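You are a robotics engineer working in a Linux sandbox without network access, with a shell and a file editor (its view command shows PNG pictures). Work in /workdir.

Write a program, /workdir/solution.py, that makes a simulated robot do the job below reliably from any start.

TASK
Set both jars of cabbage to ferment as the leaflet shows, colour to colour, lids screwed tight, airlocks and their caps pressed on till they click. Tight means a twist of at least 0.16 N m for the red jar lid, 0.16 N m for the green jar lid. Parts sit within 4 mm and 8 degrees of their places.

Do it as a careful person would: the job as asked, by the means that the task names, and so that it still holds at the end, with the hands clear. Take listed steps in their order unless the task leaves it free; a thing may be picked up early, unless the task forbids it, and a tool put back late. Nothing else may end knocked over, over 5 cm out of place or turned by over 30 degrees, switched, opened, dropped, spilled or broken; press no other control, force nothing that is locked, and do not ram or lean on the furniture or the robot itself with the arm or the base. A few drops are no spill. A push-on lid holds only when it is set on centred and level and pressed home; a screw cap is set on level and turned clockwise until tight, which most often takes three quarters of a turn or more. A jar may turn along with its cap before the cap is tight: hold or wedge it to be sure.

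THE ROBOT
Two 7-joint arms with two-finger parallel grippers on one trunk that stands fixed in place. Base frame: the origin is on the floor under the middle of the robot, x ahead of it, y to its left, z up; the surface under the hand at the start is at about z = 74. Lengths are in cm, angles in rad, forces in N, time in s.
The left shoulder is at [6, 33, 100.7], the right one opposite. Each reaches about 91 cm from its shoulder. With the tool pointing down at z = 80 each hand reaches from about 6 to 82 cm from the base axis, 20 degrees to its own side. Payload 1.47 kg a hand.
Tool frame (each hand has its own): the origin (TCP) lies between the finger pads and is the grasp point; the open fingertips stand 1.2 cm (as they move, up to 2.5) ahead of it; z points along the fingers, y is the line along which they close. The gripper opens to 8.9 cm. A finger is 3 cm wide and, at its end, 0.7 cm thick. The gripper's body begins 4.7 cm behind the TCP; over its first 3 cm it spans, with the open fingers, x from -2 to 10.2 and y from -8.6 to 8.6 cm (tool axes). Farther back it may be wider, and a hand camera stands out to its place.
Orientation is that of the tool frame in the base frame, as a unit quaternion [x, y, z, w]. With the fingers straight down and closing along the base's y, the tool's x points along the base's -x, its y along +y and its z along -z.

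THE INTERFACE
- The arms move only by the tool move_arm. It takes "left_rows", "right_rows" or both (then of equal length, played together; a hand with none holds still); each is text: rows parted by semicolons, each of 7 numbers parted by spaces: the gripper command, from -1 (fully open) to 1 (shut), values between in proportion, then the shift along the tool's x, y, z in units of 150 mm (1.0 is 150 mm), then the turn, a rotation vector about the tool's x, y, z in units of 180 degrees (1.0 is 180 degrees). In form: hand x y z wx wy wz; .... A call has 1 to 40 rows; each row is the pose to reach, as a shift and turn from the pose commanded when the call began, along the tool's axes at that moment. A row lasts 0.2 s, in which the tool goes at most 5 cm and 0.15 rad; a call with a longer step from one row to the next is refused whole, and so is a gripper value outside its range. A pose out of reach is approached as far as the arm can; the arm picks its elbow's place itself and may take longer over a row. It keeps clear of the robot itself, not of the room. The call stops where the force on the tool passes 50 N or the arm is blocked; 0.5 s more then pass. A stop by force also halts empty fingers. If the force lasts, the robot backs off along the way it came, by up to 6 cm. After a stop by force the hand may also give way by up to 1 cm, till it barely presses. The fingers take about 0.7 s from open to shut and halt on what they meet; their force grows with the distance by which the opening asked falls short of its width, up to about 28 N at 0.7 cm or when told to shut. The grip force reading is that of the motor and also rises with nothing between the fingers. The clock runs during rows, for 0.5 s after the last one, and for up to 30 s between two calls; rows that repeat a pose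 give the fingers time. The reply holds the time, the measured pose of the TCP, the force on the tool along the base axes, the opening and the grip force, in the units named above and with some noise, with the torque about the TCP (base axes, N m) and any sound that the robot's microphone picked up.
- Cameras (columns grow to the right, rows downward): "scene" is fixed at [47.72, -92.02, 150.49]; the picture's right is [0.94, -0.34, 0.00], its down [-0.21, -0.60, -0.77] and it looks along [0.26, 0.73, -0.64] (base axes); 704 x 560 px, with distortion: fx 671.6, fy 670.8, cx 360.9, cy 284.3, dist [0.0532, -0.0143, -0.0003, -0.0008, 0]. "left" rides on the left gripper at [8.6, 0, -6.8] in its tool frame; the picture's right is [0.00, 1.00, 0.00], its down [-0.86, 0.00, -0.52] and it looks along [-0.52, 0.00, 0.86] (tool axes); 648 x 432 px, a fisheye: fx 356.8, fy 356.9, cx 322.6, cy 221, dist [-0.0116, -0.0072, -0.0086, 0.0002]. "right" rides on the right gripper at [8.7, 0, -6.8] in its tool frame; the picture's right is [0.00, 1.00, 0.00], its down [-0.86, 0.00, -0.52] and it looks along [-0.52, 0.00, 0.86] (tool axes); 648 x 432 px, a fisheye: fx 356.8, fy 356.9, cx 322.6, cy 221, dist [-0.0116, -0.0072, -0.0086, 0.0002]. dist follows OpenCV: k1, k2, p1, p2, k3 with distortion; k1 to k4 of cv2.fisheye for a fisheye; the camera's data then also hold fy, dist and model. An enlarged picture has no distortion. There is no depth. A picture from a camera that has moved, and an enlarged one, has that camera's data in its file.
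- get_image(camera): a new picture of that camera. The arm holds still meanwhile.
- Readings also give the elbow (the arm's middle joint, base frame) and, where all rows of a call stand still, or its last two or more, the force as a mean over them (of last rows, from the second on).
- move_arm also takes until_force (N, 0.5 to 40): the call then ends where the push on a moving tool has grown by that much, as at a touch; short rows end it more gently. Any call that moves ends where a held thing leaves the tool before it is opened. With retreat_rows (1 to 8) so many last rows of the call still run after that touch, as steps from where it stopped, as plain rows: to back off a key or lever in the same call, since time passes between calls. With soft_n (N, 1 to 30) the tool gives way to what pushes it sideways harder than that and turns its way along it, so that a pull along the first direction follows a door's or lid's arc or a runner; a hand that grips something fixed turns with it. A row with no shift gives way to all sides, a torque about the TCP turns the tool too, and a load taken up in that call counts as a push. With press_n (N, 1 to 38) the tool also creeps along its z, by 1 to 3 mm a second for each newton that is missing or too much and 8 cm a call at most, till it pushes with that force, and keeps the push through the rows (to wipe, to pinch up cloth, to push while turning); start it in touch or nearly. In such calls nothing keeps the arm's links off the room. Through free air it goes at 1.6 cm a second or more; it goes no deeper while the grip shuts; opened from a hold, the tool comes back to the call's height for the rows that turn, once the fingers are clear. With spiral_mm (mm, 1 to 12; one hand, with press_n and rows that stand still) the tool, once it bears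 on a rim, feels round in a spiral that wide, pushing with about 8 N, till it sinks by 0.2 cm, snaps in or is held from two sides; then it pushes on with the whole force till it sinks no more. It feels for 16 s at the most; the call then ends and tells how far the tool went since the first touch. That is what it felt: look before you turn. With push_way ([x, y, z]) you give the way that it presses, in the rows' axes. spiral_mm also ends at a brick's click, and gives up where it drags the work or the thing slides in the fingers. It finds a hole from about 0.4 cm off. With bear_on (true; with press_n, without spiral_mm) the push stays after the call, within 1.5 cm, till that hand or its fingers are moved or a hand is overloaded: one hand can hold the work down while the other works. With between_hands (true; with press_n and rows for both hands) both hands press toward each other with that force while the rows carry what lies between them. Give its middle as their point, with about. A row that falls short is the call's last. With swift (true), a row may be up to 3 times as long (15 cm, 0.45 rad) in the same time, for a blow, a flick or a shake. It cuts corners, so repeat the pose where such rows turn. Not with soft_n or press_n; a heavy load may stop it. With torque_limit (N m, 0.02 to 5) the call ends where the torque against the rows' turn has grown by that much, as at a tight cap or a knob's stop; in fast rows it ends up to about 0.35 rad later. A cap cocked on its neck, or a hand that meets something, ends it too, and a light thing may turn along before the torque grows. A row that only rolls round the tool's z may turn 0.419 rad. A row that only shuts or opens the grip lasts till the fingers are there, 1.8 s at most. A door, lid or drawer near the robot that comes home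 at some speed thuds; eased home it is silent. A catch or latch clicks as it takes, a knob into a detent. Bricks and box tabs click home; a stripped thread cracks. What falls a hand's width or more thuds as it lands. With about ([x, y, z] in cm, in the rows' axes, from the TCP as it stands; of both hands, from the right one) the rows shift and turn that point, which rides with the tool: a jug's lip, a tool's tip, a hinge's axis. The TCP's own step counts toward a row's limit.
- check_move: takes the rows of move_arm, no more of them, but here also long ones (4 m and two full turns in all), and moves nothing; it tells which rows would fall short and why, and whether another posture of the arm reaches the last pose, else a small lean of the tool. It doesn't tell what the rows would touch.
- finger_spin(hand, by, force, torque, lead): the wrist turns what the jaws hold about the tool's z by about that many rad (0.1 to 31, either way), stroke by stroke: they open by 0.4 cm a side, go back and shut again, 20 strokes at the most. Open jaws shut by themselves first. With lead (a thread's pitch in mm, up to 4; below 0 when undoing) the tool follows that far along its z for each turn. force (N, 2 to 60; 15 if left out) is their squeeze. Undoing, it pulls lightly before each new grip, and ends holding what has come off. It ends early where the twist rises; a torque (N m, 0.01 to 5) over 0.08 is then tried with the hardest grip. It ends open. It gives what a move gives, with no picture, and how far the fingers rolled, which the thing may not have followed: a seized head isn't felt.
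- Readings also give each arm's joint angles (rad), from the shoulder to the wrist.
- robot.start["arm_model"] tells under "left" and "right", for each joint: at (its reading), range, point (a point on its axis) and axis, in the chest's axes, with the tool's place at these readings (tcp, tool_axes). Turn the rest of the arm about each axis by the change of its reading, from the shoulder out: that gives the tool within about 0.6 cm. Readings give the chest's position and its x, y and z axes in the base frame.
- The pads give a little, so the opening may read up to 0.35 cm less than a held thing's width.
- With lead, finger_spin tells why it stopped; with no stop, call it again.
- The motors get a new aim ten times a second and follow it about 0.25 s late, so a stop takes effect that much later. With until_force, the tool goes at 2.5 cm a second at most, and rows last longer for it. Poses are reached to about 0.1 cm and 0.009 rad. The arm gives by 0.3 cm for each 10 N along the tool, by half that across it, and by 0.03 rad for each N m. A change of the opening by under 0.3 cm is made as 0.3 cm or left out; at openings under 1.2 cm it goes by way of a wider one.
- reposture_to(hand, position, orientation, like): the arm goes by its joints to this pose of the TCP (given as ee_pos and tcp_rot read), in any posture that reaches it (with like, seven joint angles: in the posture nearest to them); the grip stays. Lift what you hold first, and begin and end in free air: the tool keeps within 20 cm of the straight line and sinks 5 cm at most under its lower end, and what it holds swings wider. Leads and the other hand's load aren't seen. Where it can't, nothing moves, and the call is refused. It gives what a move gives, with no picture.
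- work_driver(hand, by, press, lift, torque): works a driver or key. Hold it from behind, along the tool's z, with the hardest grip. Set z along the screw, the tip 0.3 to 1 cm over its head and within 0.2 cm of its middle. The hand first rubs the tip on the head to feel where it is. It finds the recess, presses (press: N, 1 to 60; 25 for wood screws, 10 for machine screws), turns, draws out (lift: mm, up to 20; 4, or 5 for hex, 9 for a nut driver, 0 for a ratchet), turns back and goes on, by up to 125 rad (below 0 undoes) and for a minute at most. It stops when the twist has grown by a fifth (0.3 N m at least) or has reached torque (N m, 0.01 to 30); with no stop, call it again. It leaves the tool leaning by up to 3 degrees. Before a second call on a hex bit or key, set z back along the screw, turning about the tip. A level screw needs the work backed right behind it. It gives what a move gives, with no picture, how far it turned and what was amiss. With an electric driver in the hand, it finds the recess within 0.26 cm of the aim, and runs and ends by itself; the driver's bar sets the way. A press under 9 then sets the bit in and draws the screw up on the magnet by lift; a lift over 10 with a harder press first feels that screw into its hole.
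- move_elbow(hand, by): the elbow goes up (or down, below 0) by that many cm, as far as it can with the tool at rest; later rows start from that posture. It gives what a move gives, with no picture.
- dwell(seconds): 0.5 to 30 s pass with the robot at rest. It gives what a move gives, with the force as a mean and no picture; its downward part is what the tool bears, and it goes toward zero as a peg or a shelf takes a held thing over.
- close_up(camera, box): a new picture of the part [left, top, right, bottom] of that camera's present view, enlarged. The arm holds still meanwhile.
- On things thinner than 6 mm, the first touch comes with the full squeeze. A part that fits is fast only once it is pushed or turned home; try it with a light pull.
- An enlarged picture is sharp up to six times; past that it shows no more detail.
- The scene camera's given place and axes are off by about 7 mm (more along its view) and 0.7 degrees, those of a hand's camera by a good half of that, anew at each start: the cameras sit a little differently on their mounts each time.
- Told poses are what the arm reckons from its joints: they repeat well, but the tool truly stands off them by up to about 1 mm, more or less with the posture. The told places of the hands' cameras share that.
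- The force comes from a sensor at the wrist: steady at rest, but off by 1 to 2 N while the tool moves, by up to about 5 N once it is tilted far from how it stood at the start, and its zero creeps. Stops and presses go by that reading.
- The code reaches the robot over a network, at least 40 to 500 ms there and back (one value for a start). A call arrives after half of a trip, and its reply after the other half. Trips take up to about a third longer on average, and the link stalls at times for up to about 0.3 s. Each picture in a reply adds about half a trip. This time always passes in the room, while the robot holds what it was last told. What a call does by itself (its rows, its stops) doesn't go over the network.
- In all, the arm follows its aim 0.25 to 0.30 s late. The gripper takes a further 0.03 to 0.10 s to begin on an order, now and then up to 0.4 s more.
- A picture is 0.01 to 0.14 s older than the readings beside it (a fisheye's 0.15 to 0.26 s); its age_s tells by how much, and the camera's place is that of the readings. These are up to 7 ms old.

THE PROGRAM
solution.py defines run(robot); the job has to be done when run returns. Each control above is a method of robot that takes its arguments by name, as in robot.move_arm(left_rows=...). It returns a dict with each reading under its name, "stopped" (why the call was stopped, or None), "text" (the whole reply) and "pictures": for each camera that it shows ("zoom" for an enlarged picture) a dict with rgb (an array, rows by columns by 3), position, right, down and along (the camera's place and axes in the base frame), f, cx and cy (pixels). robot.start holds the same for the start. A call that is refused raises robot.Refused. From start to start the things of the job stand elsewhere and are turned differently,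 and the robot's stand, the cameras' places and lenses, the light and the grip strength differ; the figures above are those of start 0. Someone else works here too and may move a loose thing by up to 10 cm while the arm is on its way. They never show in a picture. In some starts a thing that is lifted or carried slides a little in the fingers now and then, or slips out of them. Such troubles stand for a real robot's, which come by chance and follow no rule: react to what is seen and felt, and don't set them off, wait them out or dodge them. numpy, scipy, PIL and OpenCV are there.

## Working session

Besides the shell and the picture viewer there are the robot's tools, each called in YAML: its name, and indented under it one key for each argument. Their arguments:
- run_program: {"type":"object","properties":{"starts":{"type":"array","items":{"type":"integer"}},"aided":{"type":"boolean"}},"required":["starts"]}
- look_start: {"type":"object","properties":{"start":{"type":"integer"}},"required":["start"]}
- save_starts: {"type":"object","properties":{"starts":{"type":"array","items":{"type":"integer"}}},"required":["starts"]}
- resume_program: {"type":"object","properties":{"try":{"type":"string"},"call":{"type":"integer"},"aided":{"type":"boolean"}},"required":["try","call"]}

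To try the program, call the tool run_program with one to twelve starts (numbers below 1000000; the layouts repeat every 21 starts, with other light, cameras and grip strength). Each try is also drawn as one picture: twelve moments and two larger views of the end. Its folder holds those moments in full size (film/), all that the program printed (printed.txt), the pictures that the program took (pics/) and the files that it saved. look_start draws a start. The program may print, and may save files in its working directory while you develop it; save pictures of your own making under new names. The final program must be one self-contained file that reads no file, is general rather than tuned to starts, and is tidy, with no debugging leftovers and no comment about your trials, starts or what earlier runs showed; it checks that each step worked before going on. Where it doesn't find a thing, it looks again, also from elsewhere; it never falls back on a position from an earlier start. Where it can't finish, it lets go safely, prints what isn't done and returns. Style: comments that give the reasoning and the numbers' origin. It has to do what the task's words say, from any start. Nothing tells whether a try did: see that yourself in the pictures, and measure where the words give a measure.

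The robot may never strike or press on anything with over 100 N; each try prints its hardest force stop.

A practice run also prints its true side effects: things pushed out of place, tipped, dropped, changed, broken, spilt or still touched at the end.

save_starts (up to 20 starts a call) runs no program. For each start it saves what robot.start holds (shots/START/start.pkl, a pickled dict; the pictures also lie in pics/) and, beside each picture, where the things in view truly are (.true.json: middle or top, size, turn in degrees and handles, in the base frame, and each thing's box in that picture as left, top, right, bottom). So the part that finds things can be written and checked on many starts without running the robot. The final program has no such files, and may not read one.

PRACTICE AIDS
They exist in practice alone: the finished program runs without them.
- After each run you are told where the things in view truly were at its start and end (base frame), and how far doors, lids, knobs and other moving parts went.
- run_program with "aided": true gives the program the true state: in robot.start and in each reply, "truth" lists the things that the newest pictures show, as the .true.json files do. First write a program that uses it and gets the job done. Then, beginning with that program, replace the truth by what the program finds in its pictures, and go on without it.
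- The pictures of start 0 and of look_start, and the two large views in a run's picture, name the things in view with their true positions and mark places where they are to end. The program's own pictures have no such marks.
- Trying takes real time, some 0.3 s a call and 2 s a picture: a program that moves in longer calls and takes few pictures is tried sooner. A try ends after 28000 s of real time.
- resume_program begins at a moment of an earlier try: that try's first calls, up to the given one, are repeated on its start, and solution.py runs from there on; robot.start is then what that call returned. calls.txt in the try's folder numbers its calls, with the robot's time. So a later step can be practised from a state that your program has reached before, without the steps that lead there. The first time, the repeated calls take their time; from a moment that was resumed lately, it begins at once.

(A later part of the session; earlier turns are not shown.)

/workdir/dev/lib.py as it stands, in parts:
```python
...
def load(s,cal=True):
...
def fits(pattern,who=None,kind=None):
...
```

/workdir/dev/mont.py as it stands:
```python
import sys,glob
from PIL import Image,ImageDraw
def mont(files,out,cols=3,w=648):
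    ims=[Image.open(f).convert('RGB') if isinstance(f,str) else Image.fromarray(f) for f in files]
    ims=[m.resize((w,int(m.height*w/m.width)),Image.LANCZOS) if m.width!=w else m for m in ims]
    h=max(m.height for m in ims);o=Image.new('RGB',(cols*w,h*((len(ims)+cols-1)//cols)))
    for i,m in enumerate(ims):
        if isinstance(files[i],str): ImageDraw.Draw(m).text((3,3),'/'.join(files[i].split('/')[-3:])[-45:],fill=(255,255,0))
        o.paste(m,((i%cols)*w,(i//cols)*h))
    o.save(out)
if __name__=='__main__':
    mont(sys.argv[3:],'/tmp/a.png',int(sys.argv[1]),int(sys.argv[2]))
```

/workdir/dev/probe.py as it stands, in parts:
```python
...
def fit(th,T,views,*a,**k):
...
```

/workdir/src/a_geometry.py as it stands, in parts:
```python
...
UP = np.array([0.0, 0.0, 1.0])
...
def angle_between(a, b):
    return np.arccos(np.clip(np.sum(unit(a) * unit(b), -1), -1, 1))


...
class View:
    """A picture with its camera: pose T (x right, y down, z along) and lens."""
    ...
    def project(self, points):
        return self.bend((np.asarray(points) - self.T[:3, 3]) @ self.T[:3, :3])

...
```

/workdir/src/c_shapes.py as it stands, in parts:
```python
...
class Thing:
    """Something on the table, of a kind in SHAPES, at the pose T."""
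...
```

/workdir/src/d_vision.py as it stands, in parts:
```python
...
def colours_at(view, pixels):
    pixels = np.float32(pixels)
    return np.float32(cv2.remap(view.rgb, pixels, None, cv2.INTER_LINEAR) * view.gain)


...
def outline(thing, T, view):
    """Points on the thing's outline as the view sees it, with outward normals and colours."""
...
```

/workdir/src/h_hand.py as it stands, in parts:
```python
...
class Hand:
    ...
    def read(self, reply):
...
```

View /tmp/a.png

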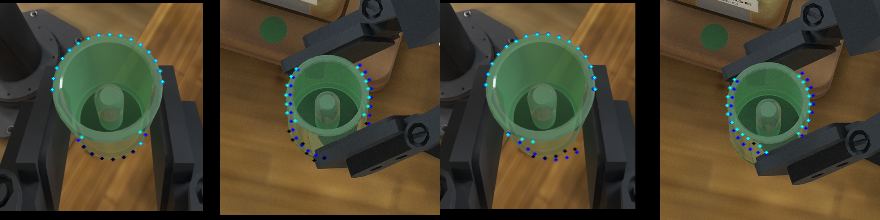

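```bash
cd /workdir; cat > /tmp/t1.py <<'E'
exec(open('dev/lib.py').read())
D=[d for p in('018_*','02[035]_*') for d in fits(p,None,'airlock') if d['true'] and d['who']!='sight_base' or d['true'] and d['run']<'025']
for d in D:
    for v in d['views']: v.rgb=cv2.imencode('.jpg',v.rgb,[1,98,cv2.IMWRITE_JPEG_SAMPLING_FACTOR,cv2.IMWRITE_JPEG_SAMPLING_FACTOR_444])[1];v.hidden=cv2.imencode('.png',v.hidden)[1]
    d['views']=[v.__dict__ for v in d['views']];d.pop('thing');d.pop('truth')
pickle.dump(D,open('/tmp/air.pkl','wb'))
E
python3 /tmp/t1.py; cat > dev/air.py <<'E'
def air(who):
    for d in pickle.load(open('/tmp/air.pkl','rb')):
        if d['who'] not in who: continue
        V=[]
        for w in d['views']: v=View.__new__(View);v.__dict__=dict(w,rgb=cv2.imdecode(w['rgb'],1),hidden=cv2.imdecode(w['hidden'],0));V.append(v)
        yield d,Thing('airlock',d['colour'],d['T']),V
E
cat > /tmp/t2.py <<'E'
exec(open('dev/lib.py').read());exec(open('dev/air.py').read())
R={'red':[],'green':[]}
for d,th,V in air(('measure_hold','locate')):
    if np.linalg.norm(th.centre-d['true']['centre'])>.25 or abs(np.degrees(angle_between(th.T[:3,2],UP))-d['true']['tilt'])>2: continue
    v=V[0];T=fit(th,th.T,V[:1],(.3,.2,.12),[.1]*3+[.01]*3)[0];p,n,m=outline(th,T,v)
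    if len(p)<8: continue
    i,o=(cv2.cvtColor(colours_at(v,v.project((p+n*s)[None])),cv2.COLOR_RGB2HSV)[0] for s in(-.15,.2));i[:,0]=np.where(i[:,0]>240,i[:,0]-360,i[:,0])
    k=(o[:,0]>17)&(o[:,0]<50)&(o[:,1]>.25);R[th.colour]+=list(np.c_[i,o][k])
for c,a in R.items():
    a=np.array(a);print(c,len(a),'in',np.percentile(a[:,0],[1,3,10,25,50,75,90,97,99]).round(),'out',np.percentile(a[:,3],[1,5,25,50,75,95,99]).round())
    k=(a[:,0]<80) if c=='green' else a[:,0]>14;print(' weak',k.mean().round(2),'in',np.percentile(a[k,0],[10,25,50,75,90]).round(),'out',np.percentile(a[k,3],[10,50,90]).round(),'sat in/out',np.median(a[k][:,[1,4]],0))
E
python3 /tmp/t2.py
```

```text
red 3694 in [-7. -4. -1.  1.  5.  8. 12. 18. 24.] out [23. 27. 30. 32. 33. 35. 37.]
 weak 0.06 in [15. 15. 18. 22. 26.] out [27. 31. 34.] sat in/out [0.519 0.576]
green 3102 in [ 43.  52.  88.  97. 111. 122. 129. 135. 153.] out [25. 28. 32. 33. 35. 37. 41.]
 weak 0.07 in [42. 45. 55. 69. 77.] out [28. 32. 35.] sat in/out [0.383 0.535]
```

```bash
cd /workdir && ls . src dev && wc -l src/*.py && cat src/d_vision.py
```

```text
.:
backup
data
dev
pics
runs
shots
solution.py
src
start0

dev:
air.py
all.sh
build.sh
collect.py
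det.py
det2.py
det3.py
dims.py
ed.py
exp1.py
exp2.py
exp3.py
exp4.py
exp_base.py
kin0.py
lib.py
mh.py
mont.py
plan.py
plan2.py
probe.py
seg.sh
show.py
stats.py
sum.sh

src:
a_geometry.py
b_calibrate.py
c_shapes.py
d_vision.py
e_search.py
f_world.py
g_plan.py
h_hand.py
i_eyes.py
j_job.py
  232 src/a_geometry.py
   55 src/b_calibrate.py
  109 src/c_shapes.py
  182 src/d_vision.py
  147 src/e_search.py
  107 src/f_world.py
  197 src/g_plan.py
  310 src/h_hand.py
  118 src/i_eyes.py
  401 src/j_job.py
 1858 total


# ------------------------------------------------------------------ vision

# Hue ramps in degrees (none, full, full, none) once the table's colour is balanced.
HUES = {"purple": (-80, -60, -14, -3), "red": (-14, -7, 11, 19), "wood": (14, 21, 39, 45),
        "pale": (41, 49, 72, 90), "green": (70, 92, 152, 168)}
TABLE_TINT = np.array([1.38, 1.0, 0.535])   # red, green and blue in neutral light
PAPER_TINT = np.array([1.03, 1.0, 0.945])


def likeness(rgb, colours):
    """How much each pixel (floats, 0 to 1) looks like each of the colours."""
    hue, saturation, value = cv2.split(cv2.cvtColor(rgb, cv2.COLOR_RGB2HSV))
    hue = np.where(hue > 240, hue - 360, hue)

    def ramp(x, none, full):
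        return np.clip((x - none) / (full - none), 0, 1)

    def like(colour):
        if colour == "dark":
            return ramp(value, 0.45, 0.32) * ramp(saturation, 0.45, 0.3)
        if colour == "paper":
            return ramp(saturation, 0.34, 0.2) * ramp(value, 0.2, 0.3)
        if colour == "grey":   # cooler than the glare on wood
            return like("paper") * ramp(rgb[..., 2] / (rgb[..., 0] + 1e-3), 0.7, 0.9)
        if colour == "other":
            return 1 - like("wood")
        if colour == "board":   # pinker than the table
            return like("wood") * ramp(rgb[..., 2] / (rgb[..., 1] + 1e-3), 0.55, 0.69)
        a, b, c, d = HUES[colour]
        return (np.minimum(ramp(hue, a, b), ramp(hue, d, c))
                * ramp(saturation, 0.12, 0.22) * ramp(value, 0.06, 0.12))

    return np.stack([like(colour) for colour in colours], -1)


def colours_at(view, pixels):
    pixels = np.float32(pixels)
    return np.float32(cv2.remap(view.rgb, pixels, None, cv2.INTER_LINEAR) * view.gain)


def white_balance(views):
    """A camera's colour gains. The table, which fills most of the pictures, tells them roughly;
    what then comes out nearly white, mostly the leaflet, tells them to a few per cent."""
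    spots = np.stack(np.meshgrid(np.arange(46.0, 90), np.arange(-62.0, 50), [TABLE]), -1)[:, :, 0]
    table, bright = [], []
    for view in views:
        pixels = view.project(spots)
        x, y = pixels[view.shows(pixels)].astype(int).T
        table.append(view.rgb[y, x] + 1.0)
        coarse = cv2.blur(view.rgb, (4, 4))[::4, ::4]
        bright.append(coarse[(coarse[..., 1] > 75) & (coarse.max(-1) < 250)])
    table, bright = (rgb / rgb[:, 1:2] for rgb in map(np.vstack, (table, bright)))
    table = table[table[:, 2] < np.percentile(table[:, 2], 40)]   # neither boards nor glare
    paper = np.median(table, 0) / TABLE_TINT * PAPER_TINT
    for _ in range(4):
        paper = np.median(np.vstack([paper, bright[np.abs(bright / paper - 1).max(1) < 0.2]]), 0)
    return PAPER_TINT / paper / 255


def cover(view, blocks):
    """Marks the parts of the picture that these convex sets of points hide."""
    for block in blocks:
        pixels = view.project((block[:, None] + block[::1 + len(block) // 8]).reshape(-1, 3) / 2)
        hull = cv2.convexHull(np.int32(np.clip(pixels, -5000, 5000)))
        cv2.fillConvexPoly(view.hidden, hull, 1)
        per_cm = view.f[0] / max(np.linalg.norm(block[0] - view.T[:3, 3]), 12)
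        cv2.polylines(view.hidden, [hull], True, 1, 1 + int(0.4 * per_cm))


def in_sight(view, pixels):
    x, y = np.clip(pixels, 0, view.size - 1).astype(int).T
    return view.shows(pixels, 2) & (view.hidden[y, x].T == 0)


def outline(thing, T, view):
    """Points on the thing's outline as the view sees it, with outward normals and colours."""
    eye = (view.T[:3, 3] - T[:3, 3]) @ T[:3, :3]
    axes = T[:3, :3].T @ view.T[:3, :3]

    def flat(points):
        local = (points - eye) @ axes
        return np.float32(local[:, :2] / np.maximum(local[:, 2:], 0.1))

    rims = []
    for index, (piece, _) in enumerate(thing.marks):
        in_front = piece.faces is not None and unit(eye - piece.points[0]) @ piece.faces > 0.3
        if in_front or piece.solid:
            hull = cv2.convexHull(flat(piece.points), returnPoints=False)[:, 0]
            rims.append((index, in_front, piece.points[np.r_[hull, hull[0]]]))
    out = []
    for index, in_front, rim in rims:
        along = np.r_[0, np.cumsum(np.linalg.norm(np.diff(flat(rim), axis=0), axis=1))]
        count = int(4 + 9 * np.sqrt(along[-1] * np.linalg.norm(eye - rim[0])))
        stops = np.interp((np.arange(count) + 0.5) / count * along[-1], along, np.arange(len(rim)))
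        edge = np.minimum(stops.astype(int), len(rim) - 2)
        tangent = rim[edge + 1] - rim[edge]
        points = rim[edge] + tangent * (stops - edge)[:, None]
        inner = np.zeros(count, bool)   # behind another piece
        for other, _, other_rim in rims:
            if other != index and not in_front and thing.marks[other][0].solid:
                corners = flat(other_rim)
                side = unit(np.diff(corners, axis=0)) @ [[0, -1], [1, 0]]
                inner |= np.all(flat(points) @ side.T < np.sum(corners[:-1] * side, 1) + 0.002, 1)
        out.append(np.c_[points, tangent, np.full(count, index), inner])
    out = np.vstack(out + [np.zeros((0, 8))])
    normals = unit(np.cross(out[:, 3:6], out[:, :3] - eye)) @ T[:3, :3].T
    points = apply(T, out[:, :3])
    keep = in_sight(view, view.project(points)) & (out[:, 7] == 0)
    return points[keep], normals[keep], out[keep, 6].astype(int)


def find_edges(thing, T, view, reach):
    """Looks across the outline, `reach` cm each way, for the step from the thing's colour.

    Gives the outline's points and normals, how far out the edge lies, and how clear it is.
    """
    points, normals, marks = outline(thing, T, view)
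    if len(points) == 0:
        return points, normals, np.zeros(0), np.zeros(0)
    pixel = np.linalg.norm(points[0] - view.T[:3, 3]) / view.f[0]
    step = max(reach / 8, 0.6 * pixel)
    across = points[:, None] + normals[:, None] * (np.arange(-11, 12) * step)[:, None]
    rgb = colours_at(view, view.project(across))
    names = sorted({colour for _, colour in thing.marks})
    rows = np.arange(len(points))
    like = likeness(rgb, names)[rows, :, np.array([names.index(c) for _, c in thing.marks])[marks]]
    like = (like[:, :-2] + like[:, 1:-1] + like[:, 2:]) / 3
    inside, outside = like[:, :-4], like[:, 4:]
    change = np.linalg.norm(rgb[:, 4:-2] - rgb[:, 2:-4], axis=-1)
    nearness = 1 - (np.arange(-8, 9) / 14) ** 2
    likely = np.sqrt(change) * (inside + 0.05) * (1.2 - outside) * nearness
    best = 1 + np.argmax(likely[:, 1:-1], 1)
    before, at, after = (change[rows, best + k] for k in (-1, 0, 1))
    fraction = np.clip((after - before) / np.maximum(2 * (2 * at - before - after), 1e-3), -1, 1)
    clear = inside[rows, best] * np.maximum(1 - outside[rows, best], np.minimum(3 * at, 0.5))
    return points, normals, (best - 8 + fraction) * step, clear


def fit(thing, T, views, reaches, spread=(3, 3, 3, 1, 1, 1), axes=np.eye(3)):
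    """Moves the pose T till the thing's outline lies on the pictures' edges.

    `spread` tells how far T may be off (cm and rad, along the given axes). Gives the pose
    and, for each point of the outline, how well the pictures bear it out (0 to 1).
    """
    first = pivot = T @ thing.pivot
    into = np.kron(np.eye(2), T[:3, :3].T @ axes)
    pull = into / np.square(spread) @ into.T
    for reach in reaches:
        normal, right = pull.copy(), pull @ offset(pivot, first)
        agreed = []
        for view in views:
            points, normals, gaps, clear = find_edges(thing, T, view, reach)
            if len(gaps) < 8:
                continue
            # An edge is found to 0.7 pixels, and the shapes are true to 0.03 cm.
            noise = 0.03 + 0.7 * np.linalg.norm(pivot[:3, 3] - view.T[:3, 3]) / view.f[0]
            normals = normals @ T[:3, :3]
            J = np.c_[normals, np.cross((points - pivot[:3, 3]) @ T[:3, :3], normals)]
            # Each picture may be shifted as a whole by what is left of its camera's error.
            shift, play = np.zeros(3), 0.2 if view.camera == "scene" else 0.06
            for _ in range(3):
                left = gaps - normals @ shift
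                weights = clear / (1 + (left / (noise + reach / 4)) ** 2) ** 2 / noise**2
                A, b = J.T * weights @ J, J.T * weights @ gaps
                share = np.linalg.inv(A[:3, :3] + np.eye(3) / play**2)
                shift = share @ b[:3]
            normal += A - A[:, :3] @ share @ A[:3]
            right += b - A[:, :3] @ shift
            agreed.append(clear * np.exp(-(left / (noise + 0.06)) ** 2 / 2 - shift @ shift / 0.5))
        if not agreed:
            return T, np.zeros(1)
        damping = np.diag([1, 1, 1, 30, 30, 30])   # for turns that the outline does not show
        pivot = pivot @ nudge(np.linalg.solve(normal + damping, right))
        T = pivot @ inverse(thing.pivot)
    return T, np.concatenate(agreed)


def merit(agreed):
    """A sum, not a mean: a pose that accounts for a further mark beats one that hides it."""
    return np.sum(agreed - 0.25)
```

```bash
cd /workdir && cat src/h_hand.py
```

```text
# ------------------------------------------------------- cameras and hands

class Setback(Exception):
    """A step did not go as planned and has to be taken afresh."""


class Camera:
    """One camera, with its mounting error and colour gains once they are known."""

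    def __init__(self, robot, name, hand=None):
        self.robot, self.name, self.hand = robot, name, hand
        self.lens = View(robot.start["pictures"][name], name, hand and hand.T)
        self.error, self.gain = np.eye(4), self.lens.gain

    @property
    def mount(self):
        return self.error @ self.lens.mount

    def prepare(self, view, with_load):
        view.correct(self.error).gain = self.gain
        hand = self.hand
        if hand:
            view.hidden[:] = 0
            cover(view, [apply(view.carrier, block) for block in finger_blocks(hand.width)])
            if hand.load and with_load:
                cover(view, [apply(view.carrier @ hand.hold, p.points) for p in hand.load.solids])
        return view

    def preview(self):
        """The camera's present place and blind spots, without a new picture."""
        if self.hand:
            self.lens.carrier = self.hand.T
        return self.prepare(self.lens, True)

    def picture(self, of=None, with_load=True):
        """A new picture, enlarged round the given points."""
        time.sleep(0.3)   # a picture is up to 0.26 s older than the readings
        if of is None:
            picture = self.robot.get_image(camera=self.name)["pictures"][self.name]
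        else:
            pixels = np.clip(self.preview().project(of), 0, self.lens.size - 1)
            margin = 12 + 0.2 * np.ptp(pixels, axis=0).max()
            box = np.clip([pixels.min(0) - margin, pixels.max(0) + margin], 0, self.lens.size - 1)
            reply = self.robot.close_up(camera=self.name, box=box.astype(int).ravel().tolist())
            picture = reply["pictures"]["zoom"]
        return self.prepare(View(picture, self.name, self.hand and self.hand.T), with_load)


class Hand:
    """One arm with its gripper and its camera, and what it carries."""

    PARK = np.array([-0.1, -0.5, 0, 2.0, 0, 1.64, 0])   # 38 cm over the table, before its edge
    LEVERS = np.array([85, 85, 60, 65, 28, 28, 12])   # cm per rad that each joint may move the hand

    def __init__(self, robot, name, world, scene):
        self.robot, self.name, self.world, self.scene = robot, name, world, scene
        self.arm = Arm(name, robot.start)
        self.asked, self.clicked = OPEN, False
        self.move, self.gripped = None, 0.0   # the grasp last made, and the width that it found
        self.load, self.hold = None, None   # the part being carried, and its pose in the tool frame
        self.read(robot.start)
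        self.camera = Camera(robot, name, self)

    def read(self, reply):
        def reading(key):
            return np.array(reply[f"{self.name}_{key}"], float)

        self.T = pose(Rotation.from_quat(reading("tcp_rot")).as_matrix(), reading("ee_pos"))
        self.q, self.width = reading("joint angles"), float(reading("width"))
        self.force = reading("contact_force")
        self.stopped = reply.get("stopped") or ""
        self.clicked |= any(sound in str(reply.get("heard")) for sound in ("snap", "click"))

    def call(self, control, **arguments):
        """Works one of the robot's controls. Tells whether the robot took the order."""
        try:
            self.read(getattr(self.robot, control)(**arguments))
        except self.robot.Refused:
            return False
        if self.load:
            self.watch_load()
        return True

    def watch_load(self):
        """The fingers are told to shut, so they close further if the part turns or goes."""
        thing = self.load
        thing.T = self.T @ self.hold
        # The pads give by up to 0.35 cm, so less than that means nothing.
        if self.width < self.gripped - 0.3 or "left the tool" in self.stopped:
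            self.read(self.robot.dwell(seconds=1.5))   # for the fingers to come to rest
            self.gripped = self.width
            if self.width > 0.35:
                raise Setback(f"the {thing} has turned in the fingers")
            self.load = None
            self.world.drop(thing)
            raise Setback(f"the {thing} slipped out of the fingers")

    def follow(self, poses, **stops):
        """Goes through the poses, one to a row of 0.2 s. Tells whether it was stopped."""
        for first in range(0, len(poses), 40):
            rows = [[1 - 2 * self.asked / OPEN, *offset(self.T, T) / ([15] * 3 + [np.pi] * 3)]
                    for T in poses[first:first + 40]]
            text = ";".join(" ".join(f"{value:.5f}" for value in row) for row in rows)
            if not self.call("move_arm", **{f"{self.name}_rows": text}, **stops):
                raise Setback("the arm refused a move")
            if self.stopped:
                return True
        return False

    def glide(self, goal, speed=10.0, spin=0.6, **stops):
        """Goes straight to the pose, at so many cm and rad a second."""
        way = offset(self.T, goal)
        seconds = max(np.linalg.norm(way[:3]) / speed, np.linalg.norm(way[3:]) / spin)
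        count = int(np.clip(np.ceil(seconds / 0.2), 1, 40))
        return self.follow([self.T @ nudge(way * (k + 1) / count) for k in range(count)], **stops)

    def aim(self, T):
        """Brings the held part to a pose near by, and corrects what the arm falls short."""
        for _ in range(3):
            self.glide(T @ inverse(self.hold), 6)
            if np.linalg.norm((self.T @ self.hold - T)[:2, 3]) < 0.07:
                break

    def stir(self):
        """Goes once round a small circle, leaning lightly on what the held part has met."""
        middle, *ring = shifted(self.T, rosette(0.13, 10) - 0.25 * UP)
        self.follow([*ring, ring[0], middle])

    def push(self, force):
        """Presses straight down, bit by bit, till it hears a click or reaches the force.

        The joints give about 0.09 cm a newton, and not only along the push, so that the hand
        would press the part askew. Each step therefore takes back what it has strayed.
        """
        start, zero, aim = self.T, self.force, np.zeros(3)
        for _ in range(14):
            felt = self.force - zero
            if self.clicked or felt[2] > force - 1:
                break
            strayed = (self.T - start)[:3] @ (0, 0, tip_ahead(self.width), 1)
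            step = (0.03 * felt - strayed) * (1 - UP) - UP * min(0.08 * (force - felt[2]), 0.6)
            if self.glide(shifted(self.T, step), 1.5):
                return   # a stop takes the aim back by itself
            aim += step
        self.glide(shifted(self.T, -aim), 4)

    def grip(self, opening):
        if opening != self.asked:
            self.asked = opening
            self.glide(self.T)

    def swing(self, q):
        """Goes by the joints, which is quick and sets the elbow upright again, if the arm will."""
        T = self.arm.forward(q)[0]
        return self.call("reposture_to", hand=self.name, like=q.tolist(),
                         position=T[:3, 3].tolist(),
                         orientation=Rotation.from_matrix(T[:3, :3]).as_quat().tolist())

    def room(self, q):
        """The least room round the hand and its load in postures q.

        Height over the table counts a third only, so that moves pass well over anything
        small that the cameras have missed.
        """
        spheres = hand_spheres(self.width)
        if self.load:
            points = apply(self.hold, self.load.points[::5])
            points = np.vstack([points, (points + points[::-1]) / 2])
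            spheres = np.vstack([spheres, np.c_[points, np.zeros(len(points))]])
        heights = apply(self.arm.forward(q)[0], spheres[:, :3])[..., 2] - spheres[:, 3] - TABLE
        return np.minimum(self.world.gaps(self.arm, q, spheres, [self.load]).min(-1),
                          heights.min(-1) / 3)

    def travel(self, goal):
        """Goes to a tool pose or a posture, by way of raised ones where things stand between."""
        if goal.ndim == 2:
            goal, strain = self.arm.solve(goal)
            if not np.isfinite(strain):
                raise Setback("out of reach")
        ends = np.array([self.q, goal])
        places, rooms = self.arm.forward(ends)[0], self.room(ends)
        way = offset(*places)
        short = np.linalg.norm(way[:3]) < 22 and np.linalg.norm(way[3:]) < 0.3
        wanted = 1.2 if short else 3.5 if self.load else 2.5   # room; long moves cut corners

        def length(a, b):
            return np.linalg.norm((a - b) * self.LEVERS)

        def lack(a, b):
            """How far the room falls short; near the two ends it may be as tight as there."""
            q = np.linspace(a, b, 2 + int(length(a, b) / 1.5))
            tools = self.arm.forward(q)[0]
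            away = np.linalg.norm(tools[:, None, :3, 3] - places[:, :3, 3], axis=-1)
            needed = np.minimum(np.min(rooms - 0.25 + 0.15 * away, 1), wanted)
            return max(np.max(needed - self.room(q)), 0)

        legs = []
        for q, T in zip(ends, places):
            inward = unit((self.arm.shoulder - T[:3, 3]) * (1 - UP))
            vias, strain = self.arm.solve(shifted(T, [
                UP * up + inward * near - T[:3, 2] * back
                for up, near, back in product((2, 6, 12, 20, 30), (0, 5, 14), (0, 5))]))
            legs.append([(q, 0)] + [(via, lack(q, via)) for via in vias[np.isfinite(strain)]])
        routes = sorted(((length(ends[0], a) + length(a, b) + length(b, goal)
                          + 15 * sum(via is not leg[0][0] for via, leg in zip((a, b), legs))
                          + 300 * (first + last), a, b)
                         for (a, first), (b, last) in product(*legs)), key=lambda route: route[0])
        best = (np.inf,)
        for cost, a, b in routes[:300]:
            if cost < best[0]:
                best = min(best, (cost + 300 * lack(a, b), a, b), key=lambda route: route[0])
        route = (ends[0], *best[1:], goal)
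        # A row may turn by 0.15 rad at most.
        steps = [np.linspace(a, b, 2 + int(max(length(a, b) / 2, np.abs(a - b).sum() / 0.14)))[1:]
                 for a, b in zip(route, route[1:]) if length(a, b) > 0.01]
        for postures in [np.vstack(steps)] if short and steps else steps:
            start = self.q
            if short or not self.swing(postures[-1]):
                self.follow(self.arm.forward(postures)[0])
            if self.stopped:
                self.arm.shunned.append(postures[-1])
                self.swing(start)
                raise Setback(f"the {self.name} arm met something")

    def park(self):
        if np.abs(self.q - self.PARK).max() > 0.1:
            self.travel(self.PARK)

    def grasp(self, thing, move):
        """Closes on the part, unless a last look on the way shows that it has been moved."""
        self.move = move
        self.grip(move.opening)
        self.travel(move.grasp @ pose(at=(0, 0, -move.back - STANDOFF)))
        views = [self.camera.picture()]
        T, agreed = fit(thing, thing.T, views, (0.5, 0.3, 0.2), [0.1] * 3 + [0.01] * 3)
        if len(agreed) > 1 and (agreed.mean() < 0.55 * SURE[thing.kind]
                                or np.linalg.norm((T - thing.T)[:3, 3]) > 0.6):
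            raise Setback(f"the {thing} has moved")
        self.glide(move.grasp, until_force=6)
        if np.linalg.norm(offset(self.T, move.grasp)[:3]) < 0.5:
            self.grip(0)
        if abs(self.width - move.width) > 0.5:
            self.let_go()
            raise Setback(f"the fingers did not get hold of the {thing}")
        self.load, self.hold, self.gripped = thing, inverse(move.hold), min(self.width, move.width)

    def lift(self):
        """Raises the part by 3 cm. If it shifts in the fingers at once, it is left where it was."""
        start = self.T
        try:
            self.glide(shifted(start, UP * 3), 6)
        except Setback:
            if self.load:
                self.glide(start, 1.0, until_force=3)
                self.let_go()
            raise

    def draw_back(self, opening, by):
        """Opens, and draws back a little farther than asked if the arm can."""
        self.grip(opening)
        ways = self.T @ pose(at=np.outer(by + np.array([1.5, 0.2, -1]), -UP))
        self.glide(ways[np.argmax(np.isfinite(self.arm.solve(ways)[1]))], 8)

    def let_go(self):
        self.load = None
        self.draw_back(self.move.opening, self.move.back)

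    def measure_hold(self):
        """Sees how the part sits in the fingers. Tells whether that is much as it was thought.

        The scene camera adds what the hand's own cannot tell along its line of sight.
        """
        thing, before, axes = self.load, self.hold, self.T[:3, :3]
        points = apply(thing.T, thing.points)
        views = [camera.picture(points, with_load=False) for camera in (self.camera, self.scene)]
        cover(views[1], [apply(self.T, block) for block in finger_blocks(self.width)])

        def worth(T):
            """A picture in which the arm hides the part has no say. Seen end on, a part
            that has swung looks much like one that has not, so a swing must show plainly."""
            seen = [fit(thing, T, [view], (0.12,))[1] for view in views]
            swing = np.linalg.norm(offset(thing.T, T)[3:])
            return sum(max(merit(agreed), 0) for agreed in seen) - 0.6 * swing * len(seen[0])

        T = fit(thing, thing.T, views, (0.3, 0.2, 0.12), [0.2] * 3 + [0.02] * 3, axes)[0]
        # It may also have slid down between the pads, swung about the line along which they close,
        # or be held askew. Such freedom invites wrong edges, so that has to fit much better.
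        starts = [(shifted(self.T @ turn(1, swing) @ before, -UP * drop),
                   (0.8, 0.2, 0.8, 0.02, 0.2, 0.02))
                  for drop in np.arange(0, 0.6 * thing.radius, 1.2) for swing in (0, -0.45, 0.45)]
        starts.append((thing.T, (0.5, 0.2, 0.5, 0.3, 0.3, 0.3)))
        other = max((fit(thing, start, views, (0.9, 0.6, 0.4, 0.2, 0.12), spread, axes)[0]
                     for start, spread in starts), key=worth)
        if worth(other) > 1.2 * worth(T) + 1:
            T = other
        agreed = fit(thing, T, views[:1], (0.12,))[1]
        if agreed.mean() < 0.5 * SURE[thing.kind]:
            return len(agreed) < 15   # the fingers hide it, so there is no telling
        thing.T, self.hold = T, inverse(self.T) @ T
        change = offset(before @ thing.pivot, self.hold @ thing.pivot)
        return np.linalg.norm(change[:3]) < 0.7 and np.linalg.norm(change[3:]) < 0.1

    def camera_poses(self, eyes, targets, rolls):
        """Tool poses that put the camera at the eyes, looking at the targets."""
        out = np.subtract(targets, self.arm.shoulder)
        heading = np.arctan2(out[..., 1], out[..., 0]) + rolls
        right = np.stack([np.sin(heading), -np.cos(heading), 0 * heading], -1)
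        return frame(np.subtract(targets, eyes), right, eyes) @ inverse(self.camera.mount)
```

```bash
cd /workdir && cat src/c_shapes.py
```

```text
# ------------------------------------------------------------------ shapes

class Piece:
    """A convex piece: a rectangle of half sides `flats`, grown by a radius at each height.

    `colour` is what the cameras look for ("own": the colour of the set; None: clear glass
    or plain wood). A piece that `faces` some way shows from that side only.
    """

    def __init__(self, colour, profile, flats=(0, 0), at=(0, 0, 0), lean=0.0, faces=None):
        self.colour, self.flats, self.faces = colour, np.array(flats, float), faces
        self.place = pose(at=at) @ turn(0, lean)
        radii, heights = np.array(profile, float).T
        self.radius, self.low, self.high = radii.max(), heights.min(), heights.max()
        around = (np.arange(48) + 0.5) * np.pi / 24
        ring = np.c_[np.cos(around), np.sin(around)]
        self.points = apply(self.place, np.unique(np.vstack(
            [np.c_[np.sign(ring) * flats + r * ring, np.full(48, z)] for r, z in profile]), axis=0))
        self.solid = min(self.high - self.low, self.radius + self.flats.min()) > 0   # else a print
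        self.within = inverse(self.place)

    def distance(self, points):
        x, y, z = apply(self.within, points).T
        x, y = np.abs(x) - self.flats[0], np.abs(y) - self.flats[1]
        return corner(corner(x, y) - self.radius, np.maximum(z - self.high, self.low - z))


def corner(a, b):
    """Signed distance from a corner, given those from its two sides."""
    return np.hypot(np.maximum(a, 0), np.maximum(b, 0)) + np.minimum(np.maximum(a, b), 0)


# The set's parts as measured in enlarged pictures, in cm. Each has its origin in the
# middle of its foot and its z axis up when it is in use.
# A profile is a list of radii, each with its height.
POCKET = 6.2   # from the stand's middle, red at -x
BOARD = 1.6   # a board's thickness
SHAPES = {
    "jar": [Piece("cabbage", [(1.04, 0.6), (1.04, 10.1)], (1.67, 1.67)),
            Piece("cabbage", [(1.04, 10.1)], (1.67, 1.67), faces=UP),
            Piece(None, [(1.7, 0), (1.7, 11.0)], (1.3, 1.3)),
            Piece(None, [(2.65, 11.0), (2.65, 13.7)])]
           + [Piece(colour, [(0, low), (0, high)], (1.9, 0), (0, 3 * s, 0), faces=(0, s, 0))
              for colour, low, high in (("paper", 4.5, 7.0), ("own", 7.0, 7.5)) for s in (1, -1)],
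    "weight": [Piece("grey", [(2.09, 0), (2.19, 0.1), (2.19, 1.06), (2.09, 1.16)]),
               Piece("grey", [(0.1, 1.16), (0.1, 3.0), (0.01, 3.1)], (1.15, 0.26), faces=UP)],
    "lid": [Piece("own", [(2.98, 0.02), (2.98, 1.72), (2.88, 1.82)]),
            Piece("dark", [(0.95, 1.8), (0.95, 2.52), (0.85, 2.62)], faces=UP)],
    "airlock": [Piece("own", [(0.78, 1.1), (1.6, 1.7), (1.58, 7.08)]),
                Piece("own", [(0.29, 0), (0.42, 0.2), (0.42, 1.1)], faces=-UP)],
    "float": [Piece("grey", [(1.085, 0.03), (1.085, 3.77), (0.1, 3.9)])],
    # What shows of a float that is in its airlock.
    "dome": [Piece("grey", [(1.085, 3.7), (1.085, 3.77), (0.1, 3.9)])],
    "cap": [Piece("own", [(1.9, 0), (1.91, 1.3), (0.1, 1.44)])],
    "stand": [Piece(colour, [(0.7, 3.2)], at=(x, y, 0), faces=UP)
              for colour, x in (("red", -POCKET), ("green", POCKET)) for y in (-4.4, 4.4)]
             + [Piece(None, [(1.0, 0), (1.0, 3.2)], (11.5, 4.5))],
    "board": [Piece("board", [(1.5, 0), (1.5, BOARD)], (11.25, 13.5))],
    # The strip of table that it hides, the leaning sheet, and the prop behind it.
    "leaflet": [Piece("paper", [(0, 0.8)], (21, 5), (0, 5, 0), faces=-UP),
                Piece("paper", [(0.1, 0), (0.1, 30.5)], (20.9, 0), lean=-np.pi / 6),
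                Piece(None, [(0.1, 0), (0.1, 12)], (20.9, 5), (0, 14, 0))],
}
CABBAGE = {"red": "purple", "green": "pale"}


class Thing:
    """Something on the table, of a kind in SHAPES, at the pose T."""

    def __init__(self, kind, colour=None, T=None):
        self.kind, self.colour, self.T = kind, colour, T
        self.fell = False
        self.pieces = SHAPES[kind]
        self.solids = [piece for piece in self.pieces if piece.solid]
        names = {"own": colour, "cabbage": CABBAGE.get(colour)}
        self.marks = [(piece, names.get(piece.colour, piece.colour))
                      for piece in self.pieces if piece.colour]
        self.points = np.vstack([piece.points for piece in self.solids])
        self.middle = (self.points.min(0) + self.points.max(0)) / 2
        self.pivot = pose(at=(self.pieces[0].points.min(0) + self.pieces[0].points.max(0)) / 2)
        self.radius = np.linalg.norm(self.points - self.middle, axis=1).max()

    def __str__(self):
        return f"{self.colour} {self.kind}" if self.colour else self.kind

    @property
    def centre(self):
        return apply(self.T, [self.middle])[0]

    def distance(self, points):
        local = apply(inverse(self.T), points)
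        return np.min([piece.distance(local) for piece in self.solids], axis=0)


def tip_ahead(opening):
    """How far the fingertips stand ahead of the TCP; they swing on links of 5.5 cm."""
    return np.sqrt(5.5**2 - (opening / 2 - 0.9) ** 2) - 3.0


def finger_blocks(opening):
    """Corners of the pads and of the thicker parts behind them, in the tool frame."""
    tip, inner = tip_ahead(opening), opening / 2
    profiles = ((1.5, [(0, 0), (0.65, 0), (0, -4.5), (0.65, -4.5)]),
                (0.8, [(0, -1.4), (1.3, -1.4), (0, -5.5), (1.3, -5.5)]),
                (0.9, [(1.0, -3.8), (2.0, -4.2), (4.6, -7.5), (0.5, -8.0)]))
    return [np.array([(x, s * (inner + y), tip + z) for y, z in profile for x in (-half, half)])
            for half, profile in profiles for s in (1, -1)]
```

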